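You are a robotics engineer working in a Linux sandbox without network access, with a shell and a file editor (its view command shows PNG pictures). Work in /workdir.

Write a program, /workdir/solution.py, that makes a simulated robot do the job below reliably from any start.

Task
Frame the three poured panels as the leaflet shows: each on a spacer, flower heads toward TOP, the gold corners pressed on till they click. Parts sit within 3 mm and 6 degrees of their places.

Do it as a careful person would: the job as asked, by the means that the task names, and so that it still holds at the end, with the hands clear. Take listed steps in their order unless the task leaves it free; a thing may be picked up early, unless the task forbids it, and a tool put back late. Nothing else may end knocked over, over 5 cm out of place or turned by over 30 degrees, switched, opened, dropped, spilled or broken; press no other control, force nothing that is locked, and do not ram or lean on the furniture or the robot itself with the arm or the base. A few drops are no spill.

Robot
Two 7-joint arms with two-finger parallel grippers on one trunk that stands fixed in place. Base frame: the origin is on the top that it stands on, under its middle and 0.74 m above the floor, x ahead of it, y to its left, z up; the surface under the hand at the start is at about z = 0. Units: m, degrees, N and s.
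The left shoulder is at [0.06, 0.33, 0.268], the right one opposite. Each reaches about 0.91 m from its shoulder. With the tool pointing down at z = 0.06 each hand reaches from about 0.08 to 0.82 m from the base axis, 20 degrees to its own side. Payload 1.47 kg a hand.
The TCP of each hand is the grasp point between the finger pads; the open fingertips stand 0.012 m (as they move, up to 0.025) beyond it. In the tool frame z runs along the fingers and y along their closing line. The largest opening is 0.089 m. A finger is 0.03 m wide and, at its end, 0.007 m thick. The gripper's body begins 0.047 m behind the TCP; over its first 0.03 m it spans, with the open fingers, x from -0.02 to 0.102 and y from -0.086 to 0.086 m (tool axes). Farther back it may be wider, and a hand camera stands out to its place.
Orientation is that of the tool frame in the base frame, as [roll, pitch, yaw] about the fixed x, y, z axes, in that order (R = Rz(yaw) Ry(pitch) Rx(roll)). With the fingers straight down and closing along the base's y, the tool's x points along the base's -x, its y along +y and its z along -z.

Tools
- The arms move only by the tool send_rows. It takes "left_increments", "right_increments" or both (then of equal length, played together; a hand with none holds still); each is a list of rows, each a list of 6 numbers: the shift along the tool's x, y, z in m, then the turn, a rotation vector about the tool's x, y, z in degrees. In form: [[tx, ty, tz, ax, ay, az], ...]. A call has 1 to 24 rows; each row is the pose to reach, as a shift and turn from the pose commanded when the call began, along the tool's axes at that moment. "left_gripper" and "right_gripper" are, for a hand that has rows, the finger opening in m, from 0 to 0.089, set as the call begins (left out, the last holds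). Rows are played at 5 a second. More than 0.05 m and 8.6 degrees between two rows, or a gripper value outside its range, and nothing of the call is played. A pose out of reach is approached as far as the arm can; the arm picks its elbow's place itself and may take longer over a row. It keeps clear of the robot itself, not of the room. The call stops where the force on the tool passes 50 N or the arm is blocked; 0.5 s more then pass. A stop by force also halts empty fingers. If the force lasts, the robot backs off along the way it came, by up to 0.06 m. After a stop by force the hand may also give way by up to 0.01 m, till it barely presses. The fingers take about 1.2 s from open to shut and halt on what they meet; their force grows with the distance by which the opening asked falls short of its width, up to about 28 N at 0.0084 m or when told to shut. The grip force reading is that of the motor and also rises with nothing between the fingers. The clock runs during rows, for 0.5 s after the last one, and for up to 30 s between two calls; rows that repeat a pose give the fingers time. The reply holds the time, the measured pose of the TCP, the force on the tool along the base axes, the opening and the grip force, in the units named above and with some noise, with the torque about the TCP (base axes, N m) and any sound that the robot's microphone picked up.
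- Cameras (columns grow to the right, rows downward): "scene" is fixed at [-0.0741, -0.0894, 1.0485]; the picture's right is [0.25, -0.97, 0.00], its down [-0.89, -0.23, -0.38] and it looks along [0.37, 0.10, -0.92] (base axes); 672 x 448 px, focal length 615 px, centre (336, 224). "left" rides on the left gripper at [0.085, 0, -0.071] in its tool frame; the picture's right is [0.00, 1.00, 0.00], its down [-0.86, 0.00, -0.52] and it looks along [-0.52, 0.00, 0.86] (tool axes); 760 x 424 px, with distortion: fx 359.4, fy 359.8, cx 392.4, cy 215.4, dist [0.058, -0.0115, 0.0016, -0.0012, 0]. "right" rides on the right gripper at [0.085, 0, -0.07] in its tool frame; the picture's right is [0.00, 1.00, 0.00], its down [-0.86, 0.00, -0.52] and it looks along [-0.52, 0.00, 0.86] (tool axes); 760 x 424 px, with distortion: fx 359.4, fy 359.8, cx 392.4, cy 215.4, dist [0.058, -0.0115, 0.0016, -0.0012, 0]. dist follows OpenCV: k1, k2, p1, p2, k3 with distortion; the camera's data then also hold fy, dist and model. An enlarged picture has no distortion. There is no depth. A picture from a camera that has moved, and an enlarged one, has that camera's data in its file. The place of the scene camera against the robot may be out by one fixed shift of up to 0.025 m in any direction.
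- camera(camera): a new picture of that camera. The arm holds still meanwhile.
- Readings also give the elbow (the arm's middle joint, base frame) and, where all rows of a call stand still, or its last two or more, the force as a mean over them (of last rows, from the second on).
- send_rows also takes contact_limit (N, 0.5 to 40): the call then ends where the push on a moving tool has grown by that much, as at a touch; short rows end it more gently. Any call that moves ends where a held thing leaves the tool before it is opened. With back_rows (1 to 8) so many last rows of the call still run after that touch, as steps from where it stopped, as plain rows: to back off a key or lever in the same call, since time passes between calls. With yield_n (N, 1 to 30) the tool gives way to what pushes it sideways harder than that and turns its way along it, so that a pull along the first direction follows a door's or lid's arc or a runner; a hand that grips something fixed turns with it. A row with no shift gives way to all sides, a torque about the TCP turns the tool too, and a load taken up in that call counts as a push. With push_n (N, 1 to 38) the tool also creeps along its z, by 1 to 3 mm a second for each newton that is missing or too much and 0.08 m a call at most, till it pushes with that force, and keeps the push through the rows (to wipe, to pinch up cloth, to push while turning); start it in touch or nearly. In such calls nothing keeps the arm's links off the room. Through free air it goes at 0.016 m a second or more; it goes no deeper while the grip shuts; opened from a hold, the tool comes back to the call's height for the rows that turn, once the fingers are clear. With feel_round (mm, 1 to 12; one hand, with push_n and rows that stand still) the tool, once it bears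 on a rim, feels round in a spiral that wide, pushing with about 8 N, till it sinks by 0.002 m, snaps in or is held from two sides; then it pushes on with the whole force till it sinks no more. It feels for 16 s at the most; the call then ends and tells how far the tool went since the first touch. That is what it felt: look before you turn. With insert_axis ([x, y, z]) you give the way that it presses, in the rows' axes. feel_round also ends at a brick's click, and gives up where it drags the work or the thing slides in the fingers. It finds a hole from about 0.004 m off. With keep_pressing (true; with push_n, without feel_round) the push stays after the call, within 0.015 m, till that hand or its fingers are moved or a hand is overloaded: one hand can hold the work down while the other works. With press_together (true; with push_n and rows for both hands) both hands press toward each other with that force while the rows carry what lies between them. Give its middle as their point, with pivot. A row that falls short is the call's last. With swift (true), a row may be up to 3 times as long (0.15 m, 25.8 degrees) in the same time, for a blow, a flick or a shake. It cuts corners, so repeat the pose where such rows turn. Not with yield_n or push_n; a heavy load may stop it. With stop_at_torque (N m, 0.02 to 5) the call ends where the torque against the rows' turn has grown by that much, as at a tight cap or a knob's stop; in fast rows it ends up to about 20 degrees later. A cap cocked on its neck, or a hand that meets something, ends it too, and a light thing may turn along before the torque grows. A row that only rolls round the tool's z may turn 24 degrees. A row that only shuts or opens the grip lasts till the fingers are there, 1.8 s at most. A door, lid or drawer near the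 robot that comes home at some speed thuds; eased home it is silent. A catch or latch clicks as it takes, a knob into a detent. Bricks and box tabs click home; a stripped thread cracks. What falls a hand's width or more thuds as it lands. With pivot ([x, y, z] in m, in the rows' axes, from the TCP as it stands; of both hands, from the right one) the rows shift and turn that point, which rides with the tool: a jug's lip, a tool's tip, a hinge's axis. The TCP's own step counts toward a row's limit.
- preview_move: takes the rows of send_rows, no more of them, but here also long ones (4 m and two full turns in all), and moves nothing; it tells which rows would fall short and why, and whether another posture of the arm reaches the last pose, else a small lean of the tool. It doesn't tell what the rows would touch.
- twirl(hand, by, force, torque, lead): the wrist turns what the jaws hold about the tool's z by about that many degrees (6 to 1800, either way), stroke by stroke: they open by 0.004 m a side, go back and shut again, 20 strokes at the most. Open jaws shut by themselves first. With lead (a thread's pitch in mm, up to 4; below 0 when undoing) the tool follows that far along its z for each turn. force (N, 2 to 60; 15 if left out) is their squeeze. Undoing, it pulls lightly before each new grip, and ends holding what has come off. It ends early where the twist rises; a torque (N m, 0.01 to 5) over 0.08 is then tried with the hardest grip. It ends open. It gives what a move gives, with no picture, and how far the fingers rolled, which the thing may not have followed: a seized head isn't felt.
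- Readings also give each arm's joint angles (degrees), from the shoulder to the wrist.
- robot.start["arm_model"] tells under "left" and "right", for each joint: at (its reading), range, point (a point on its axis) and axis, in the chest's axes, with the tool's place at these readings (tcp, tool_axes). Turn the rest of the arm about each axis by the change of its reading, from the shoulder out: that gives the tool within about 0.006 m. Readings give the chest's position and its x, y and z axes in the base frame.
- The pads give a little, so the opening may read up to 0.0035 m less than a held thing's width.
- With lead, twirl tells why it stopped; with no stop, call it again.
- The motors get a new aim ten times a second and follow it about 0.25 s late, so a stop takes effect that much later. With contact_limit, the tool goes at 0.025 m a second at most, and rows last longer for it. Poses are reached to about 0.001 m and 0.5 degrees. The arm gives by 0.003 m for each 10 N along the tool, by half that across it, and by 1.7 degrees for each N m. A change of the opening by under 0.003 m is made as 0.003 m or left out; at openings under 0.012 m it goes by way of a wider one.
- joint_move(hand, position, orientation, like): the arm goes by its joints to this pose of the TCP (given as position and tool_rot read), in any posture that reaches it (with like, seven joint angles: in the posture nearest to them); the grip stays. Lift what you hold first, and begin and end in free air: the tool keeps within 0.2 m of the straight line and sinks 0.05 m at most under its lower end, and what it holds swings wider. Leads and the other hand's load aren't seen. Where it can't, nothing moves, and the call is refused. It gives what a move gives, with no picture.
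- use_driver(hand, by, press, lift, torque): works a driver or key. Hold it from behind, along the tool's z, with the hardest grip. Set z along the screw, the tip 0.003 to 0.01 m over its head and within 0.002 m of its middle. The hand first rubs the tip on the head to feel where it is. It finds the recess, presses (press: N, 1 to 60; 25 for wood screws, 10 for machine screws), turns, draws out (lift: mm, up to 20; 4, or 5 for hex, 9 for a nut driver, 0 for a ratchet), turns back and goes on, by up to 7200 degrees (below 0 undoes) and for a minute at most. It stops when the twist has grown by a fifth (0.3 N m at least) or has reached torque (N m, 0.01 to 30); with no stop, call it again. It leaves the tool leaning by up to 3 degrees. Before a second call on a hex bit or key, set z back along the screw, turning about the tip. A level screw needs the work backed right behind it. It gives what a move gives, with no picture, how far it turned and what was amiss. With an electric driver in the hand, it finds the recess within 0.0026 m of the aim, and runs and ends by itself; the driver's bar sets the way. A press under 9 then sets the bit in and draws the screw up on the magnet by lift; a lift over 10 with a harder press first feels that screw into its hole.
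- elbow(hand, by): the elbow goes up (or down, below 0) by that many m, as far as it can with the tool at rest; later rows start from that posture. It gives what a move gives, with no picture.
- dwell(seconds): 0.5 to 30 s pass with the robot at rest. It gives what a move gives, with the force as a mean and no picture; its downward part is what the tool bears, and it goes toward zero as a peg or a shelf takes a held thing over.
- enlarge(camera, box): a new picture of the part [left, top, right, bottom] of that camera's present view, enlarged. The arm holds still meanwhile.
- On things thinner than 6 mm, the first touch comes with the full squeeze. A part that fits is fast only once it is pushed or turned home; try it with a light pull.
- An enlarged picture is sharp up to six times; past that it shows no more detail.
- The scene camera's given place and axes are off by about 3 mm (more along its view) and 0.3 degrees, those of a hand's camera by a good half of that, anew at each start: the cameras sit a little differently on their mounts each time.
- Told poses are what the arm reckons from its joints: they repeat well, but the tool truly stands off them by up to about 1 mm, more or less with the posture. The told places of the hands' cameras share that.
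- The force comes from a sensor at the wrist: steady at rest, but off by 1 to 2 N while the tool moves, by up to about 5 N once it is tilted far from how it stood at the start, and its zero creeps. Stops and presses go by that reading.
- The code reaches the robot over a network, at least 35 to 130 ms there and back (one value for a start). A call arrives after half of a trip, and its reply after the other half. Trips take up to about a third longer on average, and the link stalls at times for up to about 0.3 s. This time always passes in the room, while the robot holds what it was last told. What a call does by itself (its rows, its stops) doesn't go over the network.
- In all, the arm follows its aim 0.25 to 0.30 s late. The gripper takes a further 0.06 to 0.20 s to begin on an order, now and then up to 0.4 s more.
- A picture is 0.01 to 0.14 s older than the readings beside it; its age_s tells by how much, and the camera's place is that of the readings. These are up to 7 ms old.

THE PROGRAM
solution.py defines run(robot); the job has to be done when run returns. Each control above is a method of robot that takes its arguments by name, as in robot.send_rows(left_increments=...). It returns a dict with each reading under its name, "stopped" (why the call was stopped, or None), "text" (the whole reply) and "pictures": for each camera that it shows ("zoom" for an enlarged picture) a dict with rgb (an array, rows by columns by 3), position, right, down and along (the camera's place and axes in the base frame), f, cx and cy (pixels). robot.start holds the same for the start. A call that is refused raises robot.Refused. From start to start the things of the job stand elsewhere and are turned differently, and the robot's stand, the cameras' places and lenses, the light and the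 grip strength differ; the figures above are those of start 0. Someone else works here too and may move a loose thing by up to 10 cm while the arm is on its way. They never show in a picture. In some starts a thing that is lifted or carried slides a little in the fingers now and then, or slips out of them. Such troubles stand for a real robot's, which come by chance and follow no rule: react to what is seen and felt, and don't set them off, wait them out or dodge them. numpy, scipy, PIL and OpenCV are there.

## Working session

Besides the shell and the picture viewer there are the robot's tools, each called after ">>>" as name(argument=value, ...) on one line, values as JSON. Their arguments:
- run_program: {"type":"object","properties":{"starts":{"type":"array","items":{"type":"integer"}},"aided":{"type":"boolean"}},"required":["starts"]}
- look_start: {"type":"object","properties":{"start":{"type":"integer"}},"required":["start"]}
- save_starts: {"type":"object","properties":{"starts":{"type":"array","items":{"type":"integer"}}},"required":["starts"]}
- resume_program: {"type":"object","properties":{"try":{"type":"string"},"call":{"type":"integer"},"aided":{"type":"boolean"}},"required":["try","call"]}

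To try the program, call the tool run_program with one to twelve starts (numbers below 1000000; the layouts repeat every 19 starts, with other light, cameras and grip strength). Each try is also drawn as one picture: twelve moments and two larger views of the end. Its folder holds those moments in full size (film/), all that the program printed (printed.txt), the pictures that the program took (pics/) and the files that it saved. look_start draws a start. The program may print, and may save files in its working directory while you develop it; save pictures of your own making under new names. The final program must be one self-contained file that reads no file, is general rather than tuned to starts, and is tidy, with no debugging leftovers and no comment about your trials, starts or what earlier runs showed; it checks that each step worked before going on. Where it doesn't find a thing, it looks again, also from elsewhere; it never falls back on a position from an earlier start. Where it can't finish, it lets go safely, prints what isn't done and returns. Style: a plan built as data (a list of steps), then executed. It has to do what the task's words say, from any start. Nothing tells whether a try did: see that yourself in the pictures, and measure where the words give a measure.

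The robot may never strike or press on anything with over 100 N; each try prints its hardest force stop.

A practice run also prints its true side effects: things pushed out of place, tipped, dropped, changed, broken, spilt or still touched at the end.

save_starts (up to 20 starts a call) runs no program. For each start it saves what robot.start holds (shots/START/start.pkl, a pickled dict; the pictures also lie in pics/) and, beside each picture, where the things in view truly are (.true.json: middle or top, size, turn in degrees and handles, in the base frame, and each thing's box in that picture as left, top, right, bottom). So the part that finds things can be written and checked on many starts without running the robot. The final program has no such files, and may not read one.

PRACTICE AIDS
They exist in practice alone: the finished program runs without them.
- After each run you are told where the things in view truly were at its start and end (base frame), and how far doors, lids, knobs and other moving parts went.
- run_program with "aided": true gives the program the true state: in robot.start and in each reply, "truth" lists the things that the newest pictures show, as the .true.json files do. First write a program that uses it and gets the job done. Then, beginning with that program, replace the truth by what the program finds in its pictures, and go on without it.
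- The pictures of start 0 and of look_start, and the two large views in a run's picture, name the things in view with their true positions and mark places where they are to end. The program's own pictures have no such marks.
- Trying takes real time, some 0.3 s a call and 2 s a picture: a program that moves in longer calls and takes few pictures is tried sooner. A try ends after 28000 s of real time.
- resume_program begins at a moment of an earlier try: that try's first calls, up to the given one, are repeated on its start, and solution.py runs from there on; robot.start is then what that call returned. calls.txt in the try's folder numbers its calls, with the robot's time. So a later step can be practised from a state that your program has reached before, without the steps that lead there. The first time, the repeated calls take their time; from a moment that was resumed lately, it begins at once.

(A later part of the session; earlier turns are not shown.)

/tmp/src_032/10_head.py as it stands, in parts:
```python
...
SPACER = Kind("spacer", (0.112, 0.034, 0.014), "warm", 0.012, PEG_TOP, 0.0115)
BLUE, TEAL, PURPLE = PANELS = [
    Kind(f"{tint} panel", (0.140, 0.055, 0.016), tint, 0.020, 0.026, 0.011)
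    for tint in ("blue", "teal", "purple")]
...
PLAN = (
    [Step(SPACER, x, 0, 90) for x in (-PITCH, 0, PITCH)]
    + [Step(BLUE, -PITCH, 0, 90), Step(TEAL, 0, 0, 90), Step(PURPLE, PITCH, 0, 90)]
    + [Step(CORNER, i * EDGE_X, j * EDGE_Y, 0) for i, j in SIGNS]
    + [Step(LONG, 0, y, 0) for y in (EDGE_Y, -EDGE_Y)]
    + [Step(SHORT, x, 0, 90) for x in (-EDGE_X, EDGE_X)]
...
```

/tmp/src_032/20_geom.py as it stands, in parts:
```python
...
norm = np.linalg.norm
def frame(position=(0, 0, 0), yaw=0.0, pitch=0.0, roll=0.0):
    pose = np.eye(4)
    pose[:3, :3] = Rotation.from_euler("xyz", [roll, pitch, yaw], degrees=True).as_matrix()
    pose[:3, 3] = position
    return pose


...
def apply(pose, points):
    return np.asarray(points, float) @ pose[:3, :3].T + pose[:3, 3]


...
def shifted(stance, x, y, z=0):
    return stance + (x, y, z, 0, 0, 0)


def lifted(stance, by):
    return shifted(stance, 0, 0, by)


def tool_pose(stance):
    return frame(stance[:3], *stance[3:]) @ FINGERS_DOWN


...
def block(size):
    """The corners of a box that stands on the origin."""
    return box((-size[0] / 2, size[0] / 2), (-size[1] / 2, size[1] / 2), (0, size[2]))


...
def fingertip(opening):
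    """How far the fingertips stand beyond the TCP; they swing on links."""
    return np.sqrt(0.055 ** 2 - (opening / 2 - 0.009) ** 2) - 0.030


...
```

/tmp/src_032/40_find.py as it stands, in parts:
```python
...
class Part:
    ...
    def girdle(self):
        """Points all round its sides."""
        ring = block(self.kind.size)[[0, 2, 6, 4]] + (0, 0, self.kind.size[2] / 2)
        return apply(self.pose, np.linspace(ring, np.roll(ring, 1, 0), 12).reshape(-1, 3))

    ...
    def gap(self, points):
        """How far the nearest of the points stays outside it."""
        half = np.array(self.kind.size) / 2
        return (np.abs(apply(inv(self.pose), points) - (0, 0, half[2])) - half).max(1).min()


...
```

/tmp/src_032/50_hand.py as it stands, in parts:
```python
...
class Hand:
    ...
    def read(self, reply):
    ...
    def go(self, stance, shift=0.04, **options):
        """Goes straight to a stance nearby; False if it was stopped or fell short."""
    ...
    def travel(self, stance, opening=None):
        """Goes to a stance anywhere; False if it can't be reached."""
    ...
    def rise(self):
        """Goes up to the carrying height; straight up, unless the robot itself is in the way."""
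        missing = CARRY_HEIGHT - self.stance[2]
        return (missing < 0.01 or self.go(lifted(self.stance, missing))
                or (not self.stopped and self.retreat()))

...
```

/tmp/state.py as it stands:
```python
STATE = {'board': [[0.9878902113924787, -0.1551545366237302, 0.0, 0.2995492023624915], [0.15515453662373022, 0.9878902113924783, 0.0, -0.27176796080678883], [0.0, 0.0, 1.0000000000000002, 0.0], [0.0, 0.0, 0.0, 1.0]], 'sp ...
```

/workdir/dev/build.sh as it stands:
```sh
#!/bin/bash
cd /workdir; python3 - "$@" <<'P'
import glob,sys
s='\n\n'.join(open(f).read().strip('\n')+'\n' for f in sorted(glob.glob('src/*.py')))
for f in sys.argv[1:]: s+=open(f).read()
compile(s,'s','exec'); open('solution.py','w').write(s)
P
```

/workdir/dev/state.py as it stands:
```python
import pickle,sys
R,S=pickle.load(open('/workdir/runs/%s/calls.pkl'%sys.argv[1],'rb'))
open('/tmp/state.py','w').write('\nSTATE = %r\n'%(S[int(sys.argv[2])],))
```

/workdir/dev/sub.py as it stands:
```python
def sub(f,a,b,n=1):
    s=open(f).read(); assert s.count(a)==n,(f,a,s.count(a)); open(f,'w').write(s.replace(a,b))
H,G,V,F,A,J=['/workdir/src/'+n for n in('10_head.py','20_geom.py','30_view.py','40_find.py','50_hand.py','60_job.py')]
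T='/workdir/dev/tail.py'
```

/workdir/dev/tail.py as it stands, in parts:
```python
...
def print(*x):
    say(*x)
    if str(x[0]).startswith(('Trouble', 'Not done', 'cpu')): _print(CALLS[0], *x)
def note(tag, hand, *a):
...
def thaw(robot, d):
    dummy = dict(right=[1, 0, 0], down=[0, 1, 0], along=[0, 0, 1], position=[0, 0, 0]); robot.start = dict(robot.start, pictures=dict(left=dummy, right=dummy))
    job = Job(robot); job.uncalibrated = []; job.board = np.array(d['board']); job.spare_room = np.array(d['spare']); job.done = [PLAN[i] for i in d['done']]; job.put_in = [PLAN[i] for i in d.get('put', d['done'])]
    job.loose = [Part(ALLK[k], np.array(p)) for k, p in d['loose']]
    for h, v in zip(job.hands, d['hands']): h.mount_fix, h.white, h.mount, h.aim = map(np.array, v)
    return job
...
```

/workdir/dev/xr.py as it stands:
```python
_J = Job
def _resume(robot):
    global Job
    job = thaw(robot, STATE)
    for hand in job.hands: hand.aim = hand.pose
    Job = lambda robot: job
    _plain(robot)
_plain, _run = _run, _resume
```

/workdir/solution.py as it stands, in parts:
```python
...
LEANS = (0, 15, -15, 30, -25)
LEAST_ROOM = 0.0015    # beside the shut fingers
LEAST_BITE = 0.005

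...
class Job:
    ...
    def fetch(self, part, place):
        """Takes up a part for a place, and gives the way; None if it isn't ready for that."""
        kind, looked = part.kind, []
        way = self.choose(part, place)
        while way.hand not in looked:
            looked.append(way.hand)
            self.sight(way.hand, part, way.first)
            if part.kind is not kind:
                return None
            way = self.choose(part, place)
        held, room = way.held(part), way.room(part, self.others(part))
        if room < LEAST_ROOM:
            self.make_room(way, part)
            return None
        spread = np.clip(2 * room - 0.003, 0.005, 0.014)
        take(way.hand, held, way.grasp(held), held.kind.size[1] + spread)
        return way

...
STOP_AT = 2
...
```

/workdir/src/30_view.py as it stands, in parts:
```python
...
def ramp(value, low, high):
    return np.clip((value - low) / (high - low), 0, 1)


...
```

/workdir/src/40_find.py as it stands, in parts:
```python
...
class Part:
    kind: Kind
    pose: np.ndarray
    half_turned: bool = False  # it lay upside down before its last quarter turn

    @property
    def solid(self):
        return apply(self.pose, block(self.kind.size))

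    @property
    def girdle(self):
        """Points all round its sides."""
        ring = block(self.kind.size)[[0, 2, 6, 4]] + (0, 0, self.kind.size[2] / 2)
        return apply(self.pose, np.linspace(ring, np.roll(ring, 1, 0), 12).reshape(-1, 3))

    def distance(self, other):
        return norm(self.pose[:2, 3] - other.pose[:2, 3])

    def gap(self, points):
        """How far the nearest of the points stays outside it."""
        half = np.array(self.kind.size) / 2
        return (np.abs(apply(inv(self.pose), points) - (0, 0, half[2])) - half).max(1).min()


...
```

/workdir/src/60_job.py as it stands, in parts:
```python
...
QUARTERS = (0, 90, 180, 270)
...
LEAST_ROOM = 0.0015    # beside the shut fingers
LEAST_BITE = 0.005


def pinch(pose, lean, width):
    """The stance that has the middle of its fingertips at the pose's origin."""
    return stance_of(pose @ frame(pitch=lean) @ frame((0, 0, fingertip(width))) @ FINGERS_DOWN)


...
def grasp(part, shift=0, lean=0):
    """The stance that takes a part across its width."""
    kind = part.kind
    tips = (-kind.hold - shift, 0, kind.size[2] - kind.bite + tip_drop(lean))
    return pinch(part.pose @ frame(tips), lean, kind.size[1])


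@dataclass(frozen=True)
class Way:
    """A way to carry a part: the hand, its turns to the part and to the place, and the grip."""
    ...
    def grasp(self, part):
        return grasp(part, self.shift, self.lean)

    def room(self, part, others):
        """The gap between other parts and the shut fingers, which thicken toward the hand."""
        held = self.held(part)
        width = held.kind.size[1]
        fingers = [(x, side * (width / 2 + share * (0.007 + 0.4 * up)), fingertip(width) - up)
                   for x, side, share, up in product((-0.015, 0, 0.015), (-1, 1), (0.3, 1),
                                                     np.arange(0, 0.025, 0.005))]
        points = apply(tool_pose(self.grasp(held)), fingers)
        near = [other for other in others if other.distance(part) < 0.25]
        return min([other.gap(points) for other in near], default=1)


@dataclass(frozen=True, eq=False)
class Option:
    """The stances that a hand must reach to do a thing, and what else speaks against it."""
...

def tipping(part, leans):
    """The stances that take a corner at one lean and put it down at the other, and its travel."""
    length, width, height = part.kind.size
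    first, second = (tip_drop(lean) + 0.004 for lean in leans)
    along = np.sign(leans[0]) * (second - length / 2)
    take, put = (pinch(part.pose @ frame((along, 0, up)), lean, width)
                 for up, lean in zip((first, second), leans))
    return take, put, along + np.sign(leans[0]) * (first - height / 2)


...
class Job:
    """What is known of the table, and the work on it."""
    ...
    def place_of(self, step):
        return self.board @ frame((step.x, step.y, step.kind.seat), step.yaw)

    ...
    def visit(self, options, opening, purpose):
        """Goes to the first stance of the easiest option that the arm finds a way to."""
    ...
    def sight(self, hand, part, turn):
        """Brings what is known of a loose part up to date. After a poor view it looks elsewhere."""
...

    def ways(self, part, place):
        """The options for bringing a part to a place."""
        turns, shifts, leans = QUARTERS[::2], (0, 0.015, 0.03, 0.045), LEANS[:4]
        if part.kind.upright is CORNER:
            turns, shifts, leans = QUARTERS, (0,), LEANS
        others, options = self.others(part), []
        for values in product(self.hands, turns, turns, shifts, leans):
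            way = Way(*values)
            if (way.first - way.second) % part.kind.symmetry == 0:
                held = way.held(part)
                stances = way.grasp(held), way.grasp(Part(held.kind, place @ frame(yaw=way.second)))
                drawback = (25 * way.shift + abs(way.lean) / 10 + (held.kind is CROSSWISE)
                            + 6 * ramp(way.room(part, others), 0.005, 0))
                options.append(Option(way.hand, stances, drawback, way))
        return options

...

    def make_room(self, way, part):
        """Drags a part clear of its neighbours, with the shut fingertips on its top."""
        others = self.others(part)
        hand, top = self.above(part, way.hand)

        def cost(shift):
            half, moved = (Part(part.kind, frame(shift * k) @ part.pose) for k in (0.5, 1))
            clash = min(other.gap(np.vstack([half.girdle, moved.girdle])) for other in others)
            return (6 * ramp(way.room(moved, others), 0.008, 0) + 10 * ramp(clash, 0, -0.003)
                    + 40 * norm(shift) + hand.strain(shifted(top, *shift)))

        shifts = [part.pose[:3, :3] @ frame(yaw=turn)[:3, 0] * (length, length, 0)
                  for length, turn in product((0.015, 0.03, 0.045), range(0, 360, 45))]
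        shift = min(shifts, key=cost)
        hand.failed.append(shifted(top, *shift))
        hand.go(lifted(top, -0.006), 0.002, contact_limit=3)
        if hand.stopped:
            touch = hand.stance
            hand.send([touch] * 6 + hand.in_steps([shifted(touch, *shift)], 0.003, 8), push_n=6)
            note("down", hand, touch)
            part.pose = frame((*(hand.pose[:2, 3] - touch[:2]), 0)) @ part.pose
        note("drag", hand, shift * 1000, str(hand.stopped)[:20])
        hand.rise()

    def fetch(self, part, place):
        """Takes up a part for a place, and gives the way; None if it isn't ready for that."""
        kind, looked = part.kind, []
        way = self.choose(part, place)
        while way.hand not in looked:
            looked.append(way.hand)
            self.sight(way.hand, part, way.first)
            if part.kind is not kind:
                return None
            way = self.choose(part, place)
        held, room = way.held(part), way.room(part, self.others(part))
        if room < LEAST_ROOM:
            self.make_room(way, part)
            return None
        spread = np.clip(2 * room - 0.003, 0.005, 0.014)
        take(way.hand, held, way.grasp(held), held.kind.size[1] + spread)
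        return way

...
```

```bash
cd /workdir && for f in runs/019_start{0,23,28,29,3,36,37}/log.txt runs/031_start85/log.txt; do echo $f; grep -E "sight| drag " $f | grep -B1 -A1 " drag " | cut -c1-90 | head -9; done 2>/dev/null | head -70
```

```text
runs/019_start0/log.txt
193/30 R sight  teal panel [ 386. -213.    4.] 0.68 err [-1.1  1.2] yaw 0 tilt 0 z [0.004,
201/30 R drag   [-15.    -0.02   0.  ] None
207/31 R sight  teal panel [ 366. -213.    4.] 0.42 err [-19.8   1.2] yaw 0 tilt 0 z [0.00
217/31 R drag   [15.    0.05  0.  ] stopped in row 2 (right hand): the force on the tool c
225/32 R sight  teal panel [ 365. -213.    4.] 0.41 err [-20.9   1.1] yaw 0 tilt 0 z [0.00
235/32 R drag   [-15.    -0.06   0.  ] None
243/33 R sight  teal panel [ 372. -213.    4.] 0.55 err [-14.1   1.2] yaw 0 tilt 0 z [0.00
245/34 R sight  teal panel [ 385. -213.    4.] 0.68 err [-1.5  1. ] yaw 0 tilt 0 z [0.004,
253/34 R drag   [15.    0.04  0.  ] stopped in row 3 (right hand): the force on the tool c
runs/019_start23/log.txt
212/31 R sight  teal panel [ 388. -211.    4.] 0.64 err [ 0.9 -0.4] yaw -0 tilt 0 z [0.004
220/31 R drag   [15.   -0.04  0.  ] stopped in row 2 (right hand): the force on the tool c
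226/32 R sight  teal panel [ 388. -211.    4.] 0.59 err [ 0.9 -0.1] yaw -0 tilt 0 z [0.004
234/32 R drag   [-15.     0.03   0.  ] stopped in row 7 (right hand): the force on the too
240/33 R sight  teal panel [ 366. -210.    4.] 0.42 err [-19.4  -0.6] yaw -0 tilt 0 z [0.0
250/33 R drag   [-15.     0.02   0.  ] stopped in row 6 (right hand): the force on the too
258/34 R sight  teal panel [ 388. -211.    4.] 0.78 err [ 0.7 -0.4] yaw -0 tilt 0 z [0.004
260/35 R sight  teal panel [ 388. -211.    4.] 0.64 err [ 0.6 -0.4] yaw -0 tilt 0 z [0.004
268/35 R drag   [-10.63 -10.59   0.  ] stopped in row 6 (right hand): the force on the too
runs/019_start28/log.txt
231/31 R sight  teal panel [ 385. -160.    4.] 0.70 err [0.2 0.1] yaw 0 tilt 0 z [0.004, 0
239/31 R drag   [-10.6  -10.61   0.  ] None
245/32 R sight  teal panel [ 385. -160.    4.] 0.64 err [ 0.2 -0.4] yaw -0 tilt 0 z [0.004
247/33 R sight  teal panel [ 385. -160.    4.] 0.67 err [0.4 0.1] yaw 0 tilt 0 z [0.004, 0
255/33 R drag   [-15.    -0.02   0.  ] stopped in row 4 (right hand): the force on the too
261/34 R sight  teal panel [ 385. -160.    4.] 0.67 err [0.1 0. ] yaw -0 tilt 0 z [0.004, 
269/34 R drag   [ -0.02 -15.     0.  ] stopped in row 3 (right hand): the force on the too
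275/35 R sight  teal panel [ 385. -160.    4.] 0.69 err [ 0.1 -0.2] yaw 0 tilt 0 z [0.004,
283/35 R drag   [-10.61  10.6    0.  ] stopped in row 3 (right hand): the force on the too
runs/019_start29/log.txt
192/30 R sight  teal panel [ 350. -317.    4.] 0.61 err [-0.1  0. ] yaw -0 tilt 0 z [0.004
201/30 R drag   [-14.99   0.61   0.  ] stopped in row 5 (right hand): the force on the too
209/31 R sight  teal panel [ 350. -317.    4.] 0.64 err [-0.1  0.2] yaw -0 tilt 0 z [0.004
218/31 R drag   [-29.98   1.2    0.  ] stopped in row 8 (right hand): the force on the too
226/32 R sight  teal panel [ 351. -317.    4.] 0.65 err [-0.5 -0.2] yaw -0 tilt 0 z [0.004
228/33 R sight  teal panel [ 350. -317.    4.] 0.59 err [-0.   0.1] yaw -0 tilt 0 z [0.004
237/33 R drag   [-11.05 -10.14   0.  ] stopped in row 3 (right hand): the force on the too
245/34 R sight  teal panel [ 350. -317.    4.] 0.61 err [-0.  -0.1] yaw -0 tilt 0 z [0.004
254/34 R drag   [-10.14  11.05   0.  ] stopped in row 3 (right hand): the force on the too
runs/019_start3/log.txt
191/30 R sight  teal panel [ 397. -216.    4.] 0.61 err [-0.   0.6] yaw -0 tilt 0 z [0.004
199/30 R drag   [-11.21  -9.96   0.  ] stopped in row 6 (right hand): the force on the too
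205/31 R sight  teal panel [ 397. -215.    4.] 0.62 err [0.4 0.2] yaw -1 tilt 0 z [0.004, 
213/31 R drag   [-14.97   0.92   0.  ] stopped in row 7 (right hand): the force on the too
219/32 R sight  teal panel [ 397. -215.    4.] 0.68 err [0.3 0.3] yaw -0 tilt 0 z [0.004, 
227/32 R drag   [ -0.89 -14.97   0.  ] stopped in row 3 (right hand): the force on the too
233/33 R sight  teal panel [ 397. -216.    4.] 0.60 err [0.2 0.6] yaw -1 tilt 0 z [0.004, 
241/33 R drag   [-9.93 11.24  0.  ] stopped in row 3 (right hand): the force on the tool c
247/34 R sight  teal panel [ 397. -215.    4.] 0.67 err [0.3 0.3] yaw -0 tilt 0 z [0.004, 
runs/019_start36/log.txt
197/30 R sight  teal panel [ 361. -522.    4.] 0.63 err [-0.7  0.5] yaw -0 tilt 0 z [0.004
205/30 R drag   [-14.81   2.36   0.  ] None
211/31 R sight  teal panel [ 340. -519.    4.] 0.38 err [-20.9   0.3] yaw -0 tilt 0 z [0.0
220/31 R drag   [-14.81   2.35   0.  ] stopped in row 5 (right hand): the force on the too
228/32 R sight  teal panel [ 361. -522.    4.] 0.73 err [-1.1  0.4] yaw 0 tilt 0 z [0.004,
230/33 R sight  teal panel [ 361. -522.    4.] 0.68 err [-0.5  0.3] yaw 0 tilt 0 z [0.004,
238/33 R drag   [14.82 -2.34  0.  ] stopped in row 3 (right hand): the force on the tool c
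244/34 R sight  teal panel [ 361. -522.    4.] 0.68 err [-0.5  0.4] yaw 0 tilt 0 z [0.004,
252/34 R drag   [-29.63   4.68   0.  ] stopped in row 6 (right hand): the force on the too
runs/019_start37/log.txt
190/30 R sight  teal panel [ 356. -522.    4.] 0.67 err [ 0.2 -0.7] yaw -0 tilt 0 z [0.004
198/30 R drag   [29.18 -6.98  0.  ] stopped in row 2 (right hand): the force on the tool c
204/31 R sight  teal panel [ 356. -522.    4.] 0.66 err [ 0.  -0.8] yaw -0 tilt 0 z [0.004
212/31 R drag   [38.3  23.63  0.  ] stopped in row 3 (right hand): the force on the tool c
218/32 R sight  teal panel [ 356. -522.    4.] 0.66 err [-0.2 -0.8] yaw -0 tilt 0 z [0.004
226/32 R drag   [ 43.79 -10.38   0.  ] stopped in row 2 (right hand): the force on the too
232/33 R sight  teal panel [ 356. -522.    4.] 0.64 err [-0.1 -0.6] yaw -0 tilt 0 z [0.004
240/33 R drag   [14.59 -3.48  0.  ] stopped in row 3 (right hand): the force on the tool c
246/34 R sight  teal panel [ 356. -522.    4.] 0.68 err [ 0.  -0.9] yaw -0 tilt 0 z [0.004
```

```bash
cd /workdir && cat > /tmp/ed.py <<'EOF'
exec(open('/workdir/dev/sub.py').read())
s=open(J).read()
a=s.index('    def room(self, part, others):'); b=s.index('@dataclass(frozen=True, eq=False)\nclass Option')
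s=s[:a]+'''    def room(self, part, others):
        held = self.held(part)
        return finger_room(self.grasp(held), held.kind.size[1], others)


'''+s[b:]
a=s.index('    def make_room(self'); b=s.index('    def fetch(self')
s=s[:a]+'''    def make_room(self, part, place):
        """Pushes a part clear of its neighbours, with the backs of the shut fingers."""
        others, options = self.others(part), []
        for turn, length in product(QUARTERS, (0.015, 0.028, 0.04)):
            heading = (part.pose @ frame(yaw=turn))[:3, 0] * (1, 1, 0)
            path = np.vstack([part.girdle + heading * length * share for share in (0.5, 1)])
            clash = min(other.gap(path) for other in others)
            afterwards = min(option.cost for option in self.ways(part, place, heading * length))
            for hand, side in product(self.hands, (90, -90)):
                stance = beside(part, turn, side)
                stances = (lifted(stance, 0.04), stance,
                           shifted(stance, *heading * (length + PUSH_GAP)))
                tight = min(clash, finger_room(stance, 0, others))
                drawback = afterwards + 20 * length + 20 * ramp(tight, 0, -0.004)
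                options.append(Option(hand, stances, drawback))
        option = self.visit(options, 0, f"push the {part.kind.name}")
        hand, (_, near, far) = option.hand, option.stances
        hand.failed.append(near)
        hand.go(near, contact_limit=3)
        if hand.pose[2, 3] - near[2] < 0.003:
            hand.go(far, 0.003, contact_limit=2)
        note("drag", hand, (far - near)[:2] * 1000, (hand.pose[:3, 3] - near[:3]) * 1000, str(hand.stopped)[:20])
        hand.rise()

'''+s[b:]
open(J,'w').write(s)
sub(J,'self.make_room(way, part)','self.make_room(part, place)')
sub(J,'''LEAST_BITE = 0.005
''','''LEAST_BITE = 0.005
PUSH_GAP = 0.003       # between the fingers and a part that they are about to push
''')
sub(J,'''@dataclass(frozen=True)
class Way:''','''def finger_room(stance, opening, parts):
    """The gap between the parts and the fingers, which thicken toward the hand."""
    fingers = [(x, side * (opening / 2 + share * (0.007 + 0.4 * up)), fingertip(opening) - up)
               for x, side, share, up in product((-0.015, 0, 0.015), (-1, 1), (0.3, 1),
                                                 np.arange(0, 0.025, 0.005))]
    points = apply(tool_pose(stance), fingers)
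    near = [part for part in parts if norm(part.pose[:2, 3] - stance[:2]) < 0.2]
    return min([part.gap(points) for part in near], default=1)


@dataclass(frozen=True)
class Way:''')
sub(J,'''def tipping(part, leans):''','''def beside(part, turn, side):
    """The stance with the shut fingertips low beside a part, to push it the way of the turn."""
    length, height = part.kind.size[turn % 180 > 0], 0.009
    back = length / 2 + 0.007 + 0.4 * (part.kind.size[2] - height) + PUSH_GAP
    return pinch(part.pose @ frame(yaw=turn) @ frame((-back, 0, height), side), 0, 0)


def tipping(part, leans):''')
sub(J,'''    def ways(self, part, place):
        """The options for bringing a part to a place."""''','''    def ways(self, part, place, push=(0, 0, 0)):
        """The options for bringing a part to a place, as it lies or after a push."""''')
sub(J,'''        others, options = self.others(part), []
        for values in product(self.hands, turns''','''        others, options = self.others(part), []
        part = Part(part.kind, frame(push) @ part.pose)
        for values in product(self.hands, turns''')
sub(F,'''ring = block(self.kind.size)[[0, 2, 6, 4]] + (0, 0, self.kind.size[2] / 2)''','''ring = block(self.kind.size)[[0, 2, 6, 4]] + (0, 0, 0.007)''')
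EOF
python3 /tmp/ed.py; cat > /tmp/x.py <<'EOF'
def _resume(robot):
    job = thaw(robot, STATE)
    for hand in job.hands: hand.aim = hand.pose
    hand = job.hands[0]
    def show():
        print([(t['name'][:6], t['centre'][:2], t['yaw']) for t in TRUTH if 'size' in t and t['centre'][1] < -0.45])
    part = min([p for p in job.loose if p.kind is SPACER], key=lambda p: norm(p.pose[:2, 3] - (0.187, -0.57)))
    job.sight(hand, part, 0); show()
    job.make_room(part, job.place_of(PLAN[1]))
    job.sight(hand, part, 0); show()
    print('room', max(o.plan.room(part, job.others(part)) for o in job.ways(part, job.place_of(PLAN[1]))))
    # now against the rim
    part = min([p for p in job.loose if p.kind is TEAL], key=lambda p: 0)
    for limit in (2, 4):
        job.sight(hand, part, 0); show()
        near = beside(part, 90, 90); far = shifted(near, *(part.pose @ frame(yaw=90))[:3, 0] * 0.035)
        hand.travel(lifted(near, 0.04), 0); hand.go(near, contact_limit=3); note('down', hand, near)
        hand.go(far, 0.003, contact_limit=limit); note('down', hand, near); print(hand.stopped); hand.rise()
    job.sight(hand, part, 0); show()
_run = _resume
EOF
python3 dev/state.py 031_start151 100; dev/build.sh dev/tail.py /tmp/state.py /tmp/x.py
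```

```text
(no output)
```

>>> resume_program(try="031_start151", call=100, aided=true)

```text
start 151: the program ran to its end; ended at 251 s after 45 calls; force stops 0; side effects: none; picture: runs/036_start151/film.png
truly, at the start (base frame, m): backing board middle [0.299, -0.272, 0.012], turned 9.0 degrees; spacer block middle [0.207, -0.487, 0.011], turned -103.0 degrees; blue canvas panel middle [0.317, -0.688, 0.012], turned -103.0 degrees; spacer block middle [0.187, -0.57, 0.011], turned -103.0 degrees; teal canvas panel middle [0.356, -0.523, 0.012], turned -103.0 degrees; spacer block middle [0.18, -0.617, 0.011], turned -103.0 degrees; purple canvas panel middle [0.336, -0.605, 0.012], turned -103.0 degrees; long moulding middle [0.327, 0.123, 0.016], turned 177.0 degrees; long moulding middle [0.324, 0.075, 0.016], turned 177.0 degrees; short moulding middle [0.322, 0.027, 0.016], turned 177.0 degrees; short moulding middle [0.319, -0.021, 0.016], turned 177.0 degrees; corner block middle [0.202, -0.041, 0.016], turned 74.0 degrees; corner block middle [0.286, -0.072, 0.021], turned -93.0 degrees; corner block middle [0.434, 0.015, 0.016], turned 80.0 degrees; corner block middle [0.389, -0.08, 0.016], turned -179.0 degrees; triptych leaflet middle [0.586, -0.2, 0.133], turned -92.0 degrees
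truly, at the end (base frame, m): backing board middle [0.299, -0.272, 0.012], turned 9.0 degrees; blue canvas panel middle [0.316, -0.688, 0.012], turned -103.0 degrees; spacer block middle [0.179, -0.568, 0.011], turned -103.0 degrees; teal canvas panel middle [0.359, -0.512, 0.012], turned -103.0 degrees; spacer block middle [0.18, -0.617, 0.011], turned -103.0 degrees; purple canvas panel middle [0.336, -0.605, 0.012], turned -103.0 degrees; long moulding middle [0.327, 0.123, 0.016], turned 177.0 degrees; long moulding middle [0.324, 0.075, 0.016], turned 177.0 degrees; short moulding middle [0.322, 0.027, 0.016], turned 177.0 degrees; short moulding middle [0.319, -0.021, 0.016], turned 177.0 degrees; corner block middle [0.202, -0.041, 0.016], turned 74.0 degrees; corner block middle [0.286, -0.072, 0.021], turned -93.0 degrees; corner block middle [0.434, 0.015, 0.016], turned 80.0 degrees; corner block middle [0.389, -0.08, 0.016], turned -179.0 degrees; panel tray middle [0.269, -0.59, 0.006], turned -103.0 degrees; yellow t-shirt middle [0.265, 0.305, 0.022], its own corners (two of the hem, then the upper outer ends) [[0.316, 0.328, 0.003], [0.261, 0.299, 0.002], [0.233, 0.367, 0.001], [0.309, 0.19, 0.001]], the middle of its top edge [0.22, 0.27, 0.002], 22% lying open
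45 cpu 4 calls 45 pics 5
```

```bash
cd /workdir && cat runs/036_start151/log.txt | cut -c1-330
```

```text
  6/1 R sight  spacer [ 187. -570.    4.] 1.00 err [0.2 0.3] yaw -1 tilt 0 z [0.004, 0.018]
[('blue c', [0.317, -0.688], -103.0), ('spacer', [0.187, -0.57], -103.0), ('teal c', [0.356, -0.523], -103.0), ('spacer', [0.18, -0.617], -103.0), ('purple', [0.336, -0.605], -103.0), ('panel ', [0.27, -0.59], -103.0)]
 13/1 R drag   [-30.14   7.25] [-13.51   3.92   0.04] stopped in row 7 (ri
 19/2 R sight  spacer [ 178. -568.    4.] 1.00 err [-0.6  0.5] yaw -1 tilt 0 z [0.004, 0.018]
[('blue c', [0.316, -0.688], -103.0), ('spacer', [0.179, -0.568], -103.0), ('teal c', [0.355, -0.523], -103.0), ('spacer', [0.18, -0.617], -103.0), ('purple', [0.336, -0.605], -103.0), ('panel ', [0.269, -0.59], -103.0)]
room 0.0010942004845209642
 23/3 R sight  teal panel [ 355. -523.    4.] 0.70 err [ 0.2 -0.2] yaw -0 tilt 0 z [0.004, 0.02]
[('blue c', [0.316, -0.688], -103.0), ('spacer', [0.179, -0.568], -103.0), ('teal c', [0.355, -0.523], -103.0), ('spacer', [0.18, -0.617], -103.0), ('purple', [0.336, -0.605], -103.0), ('panel ', [0.269, -0.59], -103.0)]
 27/3 R down   [ 0.  -0.2 -0.2] lean 0 F [-1. -0. -0.] 
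 28/3 R down   [2.1 8.5 0.1] lean 0 F [-1.  0. -0.] 
stopped in row 5 (right hand): the force on the tool changed by as much as was asked; the commanded pose now lies on the row's line, as far along as the tool got
 33/4 R sight  teal panel [ 357. -518.    4.] 0.58 err [0.5 0.4] yaw -0 tilt 0 z [0.004, 0.02]
[('blue c', [0.316, -0.688], -103.0), ('spacer', [0.179, -0.568], -103.0), ('teal c', [0.357, -0.519], -103.0), ('spacer', [0.18, -0.617], -103.0), ('purple', [0.336, -0.605], -103.0), ('panel ', [0.269, -0.59], -103.0)]
 39/4 R down   [-0.4  0.5 -0.3] lean 0 F [-1.  0. -0.] 
 40/4 R down   [ 2.4 10.3 -0.2] lean 0 F [-1.  0. -0.] 
stopped in row 6 (right hand): the force on the tool changed by as much as was asked; the commanded pose now lies on the row's line, as far along as the tool got
 45/5 R sight  teal panel [ 359. -512.    4.] 0.55 err [-0.1  0.2] yaw -0 tilt 0 z [0.004, 0.02]
[('blue c', [0.316, -0.688], -103.0), ('spacer', [0.179, -0.568], -103.0), ('teal c', [0.359, -0.512], -103.0), ('spacer', [0.18, -0.617], -103.0), ('purple', [0.336, -0.605], -103.0), ('panel ', [0.269, -0.59], -103.0)]
cpu 4 calls 45 pics 5
```

```bash
cd /workdir && cat > /tmp/ed.py <<'EOF'
exec(open('/workdir/dev/sub.py').read())
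s=open(J).read()
a=s.index('    def make_room(self'); b=s.index('    def fetch(self')
s=s[:a]+'''    def make_room(self, part, place):
        """Pushes a part clear of its neighbours, with the backs of the shut fingers."""
        others, options = self.others(part), []
        for turn, length in product(QUARTERS, (0.015, 0.028, 0.04)):
            ahead = (part.pose @ frame(yaw=turn))[:3, 0] * (1, 1, 0)
            path = np.vstack([part.girdle + ahead * length * share for share in (0.5, 1)])
            clash = min(other.gap(path) for other in others)
            drawback = (min(option.cost for option in self.ways(part, place, ahead * length))
                        + 20 * length + 15 * sum(ahead @ old > 0.7 for old in part.blocked))
            for hand, side in product(self.hands, (90, -90)):
                near = beside(part, turn, side)
                stances = lifted(near, 0.04), near, shifted(near, *ahead * (length + PUSH_GAP))
                tight = ramp(min(clash, finger_room(near, 0, others)), 0, -0.004)
                options.append(Option(hand, stances, drawback + 12 * tight, ahead))
        option = self.visit(options, 0, f"push the {part.kind.name}")
        hand, (_, near, far) = option.hand, option.stances
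        hand.go(near, contact_limit=3)
        if hand.pose[2, 3] - near[2] > 0.0035 or not hand.go(far, 0.003, contact_limit=4):
            part.blocked += (option.plan,)
        note("drag", hand, (far - near)[:2] * 1000, (hand.pose[:3, 3] - near[:3]) * 1000, str(hand.stopped)[:20])
        hand.rise()

'''+s[b:]
open(J,'w').write(s)
sub(F,'''    half_turned: bool = False  # it lay upside down before its last quarter turn
''','''    half_turned: bool = False  # it lay upside down before its last quarter turn
    blocked: tuple = ()        # the directions in which it couldn't be pushed
''')
EOF
python3 /tmp/ed.py; cat > /tmp/stop.py <<'EOF'
class Halt(Exception): pass
_do2 = Job.do
def _stop(job, step):
    if PLAN.index(step) >= STOP_AT: raise Halt
    return _do2(job, step)
Job.do = _stop
_run3 = run
def run(robot):
    try: _run3(robot)
    except Halt: pass
EOF
cp /tmp/stop.py dev/stop.py; printf 'STOP_AT = 3\nLEAST_ROOM = 0.003\n' > /tmp/n.py; dev/build.sh dev/tail.py /tmp/state.py dev/xr.py /tmp/n.py dev/stop.py
```

```text
(no output)
```

>>> resume_program(try="031_start151", call=100, aided=true)

```text
start 151: the program ran to its end; ended at 790 s after 372 calls; force stops 0; side effects: none; picture: runs/037_start151/film.png
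truly, at the start (base frame, m): backing board middle [0.299, -0.272, 0.012], turned 9.0 degrees; spacer block middle [0.207, -0.487, 0.011], turned -103.0 degrees; blue canvas panel middle [0.317, -0.688, 0.012], turned -103.0 degrees; spacer block middle [0.187, -0.57, 0.011], turned -103.0 degrees; teal canvas panel middle [0.356, -0.523, 0.012], turned -103.0 degrees; spacer block middle [0.18, -0.617, 0.011], turned -103.0 degrees; purple canvas panel middle [0.336, -0.605, 0.012], turned -103.0 degrees; long moulding middle [0.327, 0.123, 0.016], turned 177.0 degrees; long moulding middle [0.324, 0.075, 0.016], turned 177.0 degrees; short moulding middle [0.322, 0.027, 0.016], turned 177.0 degrees; short moulding middle [0.319, -0.021, 0.016], turned 177.0 degrees; corner block middle [0.202, -0.041, 0.016], turned 74.0 degrees; corner block middle [0.286, -0.072, 0.021], turned -93.0 degrees; corner block middle [0.434, 0.015, 0.016], turned 80.0 degrees; corner block middle [0.389, -0.08, 0.016], turned -179.0 degrees; triptych leaflet middle [0.586, -0.2, 0.133], turned -92.0 degrees
truly, at the end (base frame, m): backing board middle [0.299, -0.272, 0.012], turned 9.0 degrees; spacer block middle [0.23, -0.283, 0.019], turned 9.0 degrees; blue canvas panel middle [0.328, -0.694, 0.012], turned -105.0 degrees; spacer block middle [0.37, -0.261, 0.019], turned 9.0 degrees; teal canvas panel middle [0.357, -0.524, 0.012], turned -103.0 degrees; spacer block middle [0.3, -0.272, 0.019], turned -171.0 degrees; purple canvas panel middle [0.348, -0.607, 0.012], turned -100.0 degrees; long moulding middle [0.327, 0.123, 0.016], turned 177.0 degrees; long moulding middle [0.324, 0.075, 0.016], turned 177.0 degrees; short moulding middle [0.322, 0.027, 0.016], turned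 177.0 degrees; short moulding middle [0.319, -0.021, 0.016], turned 177.0 degrees; corner block middle [0.202, -0.041, 0.016], turned 74.0 degrees; corner block middle [0.286, -0.072, 0.021], turned -93.0 degrees; corner block middle [0.434, 0.015, 0.016], turned 80.0 degrees; corner block middle [0.389, -0.08, 0.016], turned -179.0 degrees; triptych leaflet middle [0.586, -0.2, 0.133], turned -92.0 degrees
140 Trouble: the spacer can't be got ready.
269 Trouble: the spacer can't be got ready.
372 cpu 53 calls 372 pics 53
```

```bash
cd /workdir && grep -vE "hover|board|check|press" runs/037_start151/log.txt | cut -c1-150
```

```text
 43/8   whole  ([-0.1, 0.2, 0.2], 306, 0.9) ([-0.1, 0.2, 0.2], 306, 0.9)
 43/8 L survey [ 0.3  -0.27] 9 spa(180,-615,165) cor(286,-69,172) spa(186,-569,165) blu(318,-687,168) lon(328,124,177) sho(322,26,177) lon(326,74,177)
---- call 43 step 1 spacer
 43/8 R way    spacer 0 180 0 0 5.1
 48/9 R sight  spacer [ 187. -570.    4.] 1.00 err [0.2 0.3] yaw -1 tilt 0 z [0.004, 0.018]
 48/9 R way    spacer 0 180 0 0 5.3
 55/9 R drag   [-30.13   7.28] [-9.13  2.31  0.84] stopped in row 6 (ri
 56/9 R way    spacer 0 180 0 0 5.3
 61/10 R sight  spacer [ 182. -569.    4.] 1.00 err [0.3 0.4] yaw 0 tilt 0 z [0.004, 0.018]
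 61/10 R way    spacer 0 180 0 0 5.6
 68/10 R drag   [17.47 -4.33] [17.91 -4.64 -0.26] None
 69/10 R way    spacer 0 180 0 0 5.6
 74/11 R sight  spacer [ 194. -573.    4.] 1.00 err [-0.3  1. ] yaw -0 tilt 0 z [0.004, 0.018]
 76/12 R sight  spacer [ 195. -573.    4.] 1.00 err [-0.1  0.8] yaw -0 tilt 0 z [0.004, 0.018]
 76/12 R way    spacer 0 180 0 0 5.8
 83/12 R drag   [17.46 -4.36] [17.67 -4.16  0.34] None
 84/12 R way    spacer 0 180 0 0 5.8
 89/13 R sight  spacer [ 207. -576.    4.] 1.00 err [-0.2  0.8] yaw -0 tilt 0 z [0.004, 0.018]
 91/14 R sight  spacer [ 207. -576.    4.] 1.00 err [0.1 0.9] yaw -0 tilt 0 z [0.004, 0.018]
 91/14 R way    spacer 0 180 0 0 5.9
 95/14 R drag   [ 4.37 17.46] [ 0.02 -0.08  5.04] stopped in row 3 (ri
 96/14 R way    spacer 0 180 0 0 5.9
 99/15 R sight  spacer [ 207. -576.    4.] 1.00 err [-0.1  0.8] yaw -0 tilt 0 z [0.004, 0.018]
 99/15 R way    spacer 0 180 0 0 5.8
104/15 R drag   [ -4.41 -17.45] [ -3.74 -17.96   0.34] None
105/15 R way    spacer 0 180 0 0 5.8
108/16 R sight  spacer [ 204. -589.    4.] 0.66 err [0.4 1.4] yaw -0 tilt 0 z [0.004, 0.018]
110/17 R sight  spacer [ 204. -589.    4.] 0.66 err [0.2 1. ] yaw -0 tilt 0 z [0.004, 0.018]
110/17 R way    spacer 0 180 0 0 6.4
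115/17 R drag   [ -4.4  -17.45] [ -4.13 -17.71   0.14] None
116/17 R way    spacer 0 180 0 0 6.4
119/18 R sight  spacer [ 201. -602.    4.] 0.66 err [0.2 1. ] yaw -0 tilt 0 z [0.004, 0.018]
121/19 R sight  spacer [ 201. -602.    4.] 0.66 err [-0.1  0.7] yaw -0 tilt 0 z [0.004, 0.018]
121/19 R way    spacer 0 180 0 0 6.4
126/19 R drag   [ -4.41 -17.45] [ -4.7  -18.44  -0.06] None
127/19 R way    spacer 0 180 0 0 6.4
130/20 R sight  spacer [ 197. -615.    4.] 0.66 err [0.3 0.3] yaw -0 tilt 0 z [0.004, 0.018]
132/21 R sight  spacer [ 198. -615.    4.] 0.66 err [0.6 0.2] yaw -0 tilt 0 z [0.004, 0.018]
132/21 R way    spacer 0 180 0 0 6.4
139/21 R drag   [17.46 -4.39] [10.8  -2.7   0.74] stopped in row 6 (ri
Trouble: the spacer can't be got ready.
181/29   whole  ([0.3, -0.1, 0.1], 303, 0.9) ([0.3, -0.1, 0.1], 303, 0.9)
181/29 L survey [ 0.3  -0.27] 9 corL(390,-79,6) cor(284,-71,172) blu(318,-689,168) sho(320,-19,177) lon(326,124,177) pur(340,-605,165) corL(438,16,83)
---- call 181 step 1 spacer
181/29 R way    spacer 0 180 0 0 6.4
186/30 R sight  spacer [ 205. -618.    4.] 0.68 err [0.7 0.5] yaw -0 tilt 0 z [0.004, 0.018]
186/30 R way    spacer 0 180 0 0 6.4
193/30 R drag   [17.45 -4.42] [15.68 -4.28  0.04] stopped in row 8 (ri
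194/30 R way    spacer 0 180 0 0 6.4
199/31 R sight  spacer [ 215. -621.    4.] 0.72 err [0.5 0.5] yaw -0 tilt 0 z [0.004, 0.018]
199/31 R way    spacer 0 180 0 0 6.4
205/31 R drag   [-17.46   4.38] [-0.22  0.32  7.24] stopped in row 2 (ri
206/31 R way    spacer 0 180 0 0 6.4
211/32 R sight  spacer [ 215. -621.    4.] 0.72 err [0.1 0.7] yaw -0 tilt 0 z [0.004, 0.018]
211/32 R way    spacer 0 180 0 0 6.4
215/32 R drag   [ 7.55 30.07] [-0.23  0.43  5.04] stopped in row 2 (ri
216/32 R way    spacer 0 180 0 0 6.4
219/33 R sight  spacer [ 215. -620.    4.] 0.72 err [0.2 0.1] yaw -0 tilt 0 z [0.004, 0.018]
219/33 R way    spacer 0 180 0 0 6.4
224/33 R drag   [ -4.37 -17.46] [ -4.48 -17.44   0.14] None
225/33 R way    spacer 0 180 0 0 6.4
228/34 R sight  spacer [ 211. -633.    4.] 0.72 err [0.4 0.1] yaw -1 tilt 0 z [0.004, 0.018]
230/35 R sight  spacer [ 212. -633.    4.] 0.73 err [0.5 0.1] yaw -0 tilt 0 z [0.004, 0.018]
230/35 R way    spacer 0 180 0 0 6.5
235/35 R drag   [ -4.78 -17.35] [ -5.01 -17.81  -0.06] None
236/35 R way    spacer 0 180 0 0 6.5
239/36 R sight  spacer [ 208. -646.    4.] 0.72 err [0.6 0.2] yaw -0 tilt 0 z [0.004, 0.018]
241/37 R sight  spacer [ 207. -646.    4.] 0.72 err [0.4 0.2] yaw -0 tilt 0 z [0.004, 0.018]
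241/37 R way    spacer 0 180 0 0 6.5
246/37 R drag   [ -5.   -17.29] [ -4.61 -15.54  -0.36] stopped in row 7 (ri
247/37 R way    spacer 0 180 0 0 6.5
250/38 R sight  spacer [ 204. -656.    4.] 0.72 err [0.2 0.1] yaw 0 tilt 0 z [0.004, 0.018]
250/38 R way    spacer 0 180 0 0 6.5
257/38 R drag   [17.33 -4.88] [ 7.46 -2.01 -0.06] stopped in row 5 (ri
258/38 R way    spacer 0 180 0 0 6.5
263/39 R sight  spacer [ 208. -658.    4.] 0.72 err [-0.2  1. ] yaw 0 tilt 0 z [0.004, 0.018]
263/39 R way    spacer 0 180 0 0 6.5
268/39 R drag   [ -4.89 -17.32] [-1.55 -5.33 -0.16] stopped in row 4 (ri
Trouble: the spacer can't be got ready.
312/47   whole  ([0.0, -0.2, 0.2], 302, 0.9) ([0.0, -0.2, 0.2], 302, 0.9)
312/47 L survey [ 0.3  -0.27] 9 sho(322,26,177) corL(438,14,83) sho(320,-21,177) lon(326,76,177) blu(330,-693,165) pur(350,-607,171) lon(328,122,177) 
---- call 312 step 1 spacer
312/47 R way    spacer 180 180 0.045 0 1.6
317/48 R sight  spacer [ 165. -682.    4.] 0.73 err [-0.1  0.7] yaw 0 tilt 0 z [0.004, 0.018]
317/48 R way    spacer 180 180 0.045 0 1.6
331/49 R down   [0.3 0.1 1.4] lean 0 F [-1.  0. -0.] 
---- call 342 step 2 spacer
342/50 R way    spacer 0 180 0 0 0.3
347/51 R sight  spacer [ 208. -656.    4.] 1.00 err [0.8 0.3] yaw -1 tilt 0 z [0.004, 0.018]
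347/51 R way    spacer 0 180 0 0 0.3
361/52 R down   [0.9 0.2 0.3] lean 0 F [-1. -1.  0.] 
cpu 53 calls 372 pics 53
```

```bash
cd /workdir && cat > /tmp/ed.py <<'EOF'
exec(open('/workdir/dev/sub.py').read())
s=open(J).read()
a=s.index('    def make_room(self'); b=s.index('    def fetch(self')
s=s[:a]+'''    def pushes(self, part, place):
        """The options for pushing a part to where the fingers can get round it."""
        others, options = self.others(part), []
        ways = [option.plan for option in self.ways(part, place)]
        for turn, length in product(QUARTERS, (0.015, 0.028, 0.04)):
            ahead = (part.pose @ frame(yaw=turn))[:3, 0] * (1, 1, 0)
            half, moved = (Part(part.kind, frame(ahead * length * k) @ part.pose) for k in (0.5, 1))
            if (any(ahead @ old > 0.7 for old in part.blocked)
                    or finger_room(beside(part, turn, 90), 0, others) < 0
                    or min(other.gap([*half.girdle, *moved.girdle]) for other in others) < 0
                    or max(way.room(moved, others) for way in ways) < 0.003):
                continue
            for hand, side in product(self.hands, (90, -90)):
                near = beside(part, turn, side)
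                far = shifted(near, *ahead * (length + PUSH_GAP))
                options.append(Option(hand, (lifted(near, 0.04), near, far), 20 * length, ahead))
        return options

    def push(self, part, options):
        """Pushes a part with the backs of the shut fingers."""
        option = self.visit(options, 0, f"push the {part.kind.name}")
        hand, (_, near, far) = option.hand, option.stances
        hand.go(near, contact_limit=3)
        if hand.pose[2, 3] - near[2] > 0.0035 or not hand.go(far, 0.003, contact_limit=4):
            part.blocked += (option.plan,)
        note("drag", hand, (far - near)[:2] * 1000, (hand.pose[:3, 3] - near[:3]) * 1000, str(hand.stopped)[:20])
        part.pose = frame((*(hand.pose[:2, 3] - near[:2]), 0)) @ part.pose
        hand.rise()

'''+s[b:]
open(J,'w').write(s)
sub(J,'''        if room < LEAST_ROOM:
            self.make_room(part, place)
''','''        if room < 0 and (options := self.pushes(part, place)):
            self.push(part, options)
''')
sub(J,'''LEAST_ROOM = 0.0015    # beside the shut fingers
''','')
sub(J,'''    def ways(self, part, place, push=(0, 0, 0)):
        """The options for bringing a part to a place, as it lies or after a push."""''','''    def ways(self, part, place):
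        """The options for bringing a part to a place."""''')
sub(J,'''        part = Part(part.kind, frame(push) @ part.pose)
''','')
EOF
python3 /tmp/ed.py; cat > /tmp/x.py <<'EOF'
def _resume(robot):
    global Job
    job = thaw(robot, STATE)
    for hand in job.hands: hand.aim = hand.pose
    hand = job.hands[0]
    part = [p for p in job.loose if p.kind is TEAL][0]
    job.sight(hand, part, 0)
    near = beside(part, -90, 90); far = shifted(near, *(part.pose @ frame(yaw=-90))[:3, 0] * 0.032)
    hand.travel(lifted(near, 0.04), 0); hand.go(near, contact_limit=3); hand.go(far, 0.003, contact_limit=5); note('down', hand, near); hand.rise()
    Job = lambda robot: job
    _plain(robot)
_plain, _run = _run, _resume
STOP_AT = 6
EOF
python3 dev/state.py 031_start151 299; dev/build.sh dev/tail.py /tmp/state.py /tmp/x.py dev/stop.py; sed -i 's/^_do2 = Job.do/_do2 = Job.do; _JJ = Job/' solution.py; grep -n "^299 " runs/031_start151/calls.txt; grep -c REFUSED runs/031_start151/log.txt
```

```text
299:299 498.0 s send_rows
0
```

>>> resume_program(try="031_start151", call=299, aided=true)

```text
start 151: the program ran to its end; ended at 1295 s after 530 calls; force stops 0; side effects: none; picture: runs/038_start151/film.png
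truly, at the start (base frame, m): backing board middle [0.299, -0.272, 0.012], turned 9.0 degrees; spacer block middle [0.207, -0.487, 0.011], turned -103.0 degrees; blue canvas panel middle [0.317, -0.688, 0.012], turned -103.0 degrees; spacer block middle [0.187, -0.57, 0.011], turned -103.0 degrees; teal canvas panel middle [0.356, -0.523, 0.012], turned -103.0 degrees; spacer block middle [0.18, -0.617, 0.011], turned -103.0 degrees; purple canvas panel middle [0.336, -0.605, 0.012], turned -103.0 degrees; long moulding middle [0.327, 0.123, 0.016], turned 177.0 degrees; long moulding middle [0.324, 0.075, 0.016], turned 177.0 degrees; short moulding middle [0.322, 0.027, 0.016], turned 177.0 degrees; short moulding middle [0.319, -0.021, 0.016], turned 177.0 degrees; corner block middle [0.202, -0.041, 0.016], turned 74.0 degrees; corner block middle [0.286, -0.072, 0.021], turned -93.0 degrees; corner block middle [0.434, 0.015, 0.016], turned 80.0 degrees; corner block middle [0.389, -0.08, 0.016], turned -179.0 degrees; triptych leaflet middle [0.586, -0.2, 0.133], turned -92.0 degrees
truly, at the end (base frame, m): backing board middle [0.299, -0.272, 0.012], turned 9.0 degrees; blue canvas panel middle [0.23, -0.284, 0.028], turned 9.0 degrees; spacer block middle [0.207, -0.537, 0.011], turned -107.0 degrees; teal canvas panel middle [0.35, -0.548, 0.012], turned -103.0 degrees; spacer block middle [0.37, -0.261, 0.019], turned 9.0 degrees; purple canvas panel middle [0.336, -0.605, 0.012], turned -103.0 degrees; long moulding middle [0.327, 0.123, 0.016], turned 177.0 degrees; long moulding middle [0.324, 0.075, 0.016], turned 177.0 degrees; short moulding middle [0.322, 0.027, 0.016], turned 177.0 degrees; short moulding middle [0.319, -0.021, 0.016],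 turned 177.0 degrees; corner block middle [0.202, -0.041, 0.016], turned 74.0 degrees; corner block middle [0.286, -0.072, 0.021], turned -93.0 degrees; corner block middle [0.434, 0.015, 0.016], turned 80.0 degrees; corner block middle [0.389, -0.08, 0.016], turned -179.0 degrees; panel tray middle [0.27, -0.59, 0.006], turned -103.0 degrees; yellow t-shirt middle [0.265, 0.305, 0.022], its own corners (two of the hem, then the upper outer ends) [[0.316, 0.328, 0.003], [0.261, 0.299, 0.002], [0.233, 0.367, 0.001], [0.309, 0.19, 0.001]], the middle of its top edge [0.22, 0.27, 0.002], 22% lying open
63 Trouble: the fingers can't get round the teal panel.
113 Trouble: the fingers can't get round the teal panel.
167 Trouble: the fingers can't get round the teal panel.
217 Trouble: the fingers can't get round the teal panel.
267 Trouble: the fingers can't get round the teal panel.
321 Trouble: the fingers can't get round the teal panel.
370 Trouble: the fingers can't get round the teal panel.
421 Trouble: the fingers can't get round the teal panel.
474 Trouble: the fingers can't get round the teal panel.
526 Trouble: the fingers can't get round the teal panel.
530 Not done: the teal panel at (0, 0) on the board.
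530 Not done: the purple panel at (0.071, 0) on the board.
530 Not done: the corner at (-0.1235, -0.095) on the board.
530 Not done: the corner at (-0.1235, 0.095) on the board.
530 Not done: the corner at (0.1235, -0.095) on the board.
530 Not done: the corner at (0.1235, 0.095) on the board.
530 Not done: the long moulding at (0, 0.095) on the board.
530 Not done: the long moulding at (0, -0.095) on the board.
530 Not done: the short moulding at (-0.1235, 0) on the board.
530 Not done: the short moulding at (0.1235, 0) on the board.
530 cpu 55 calls 530 pics 91
```

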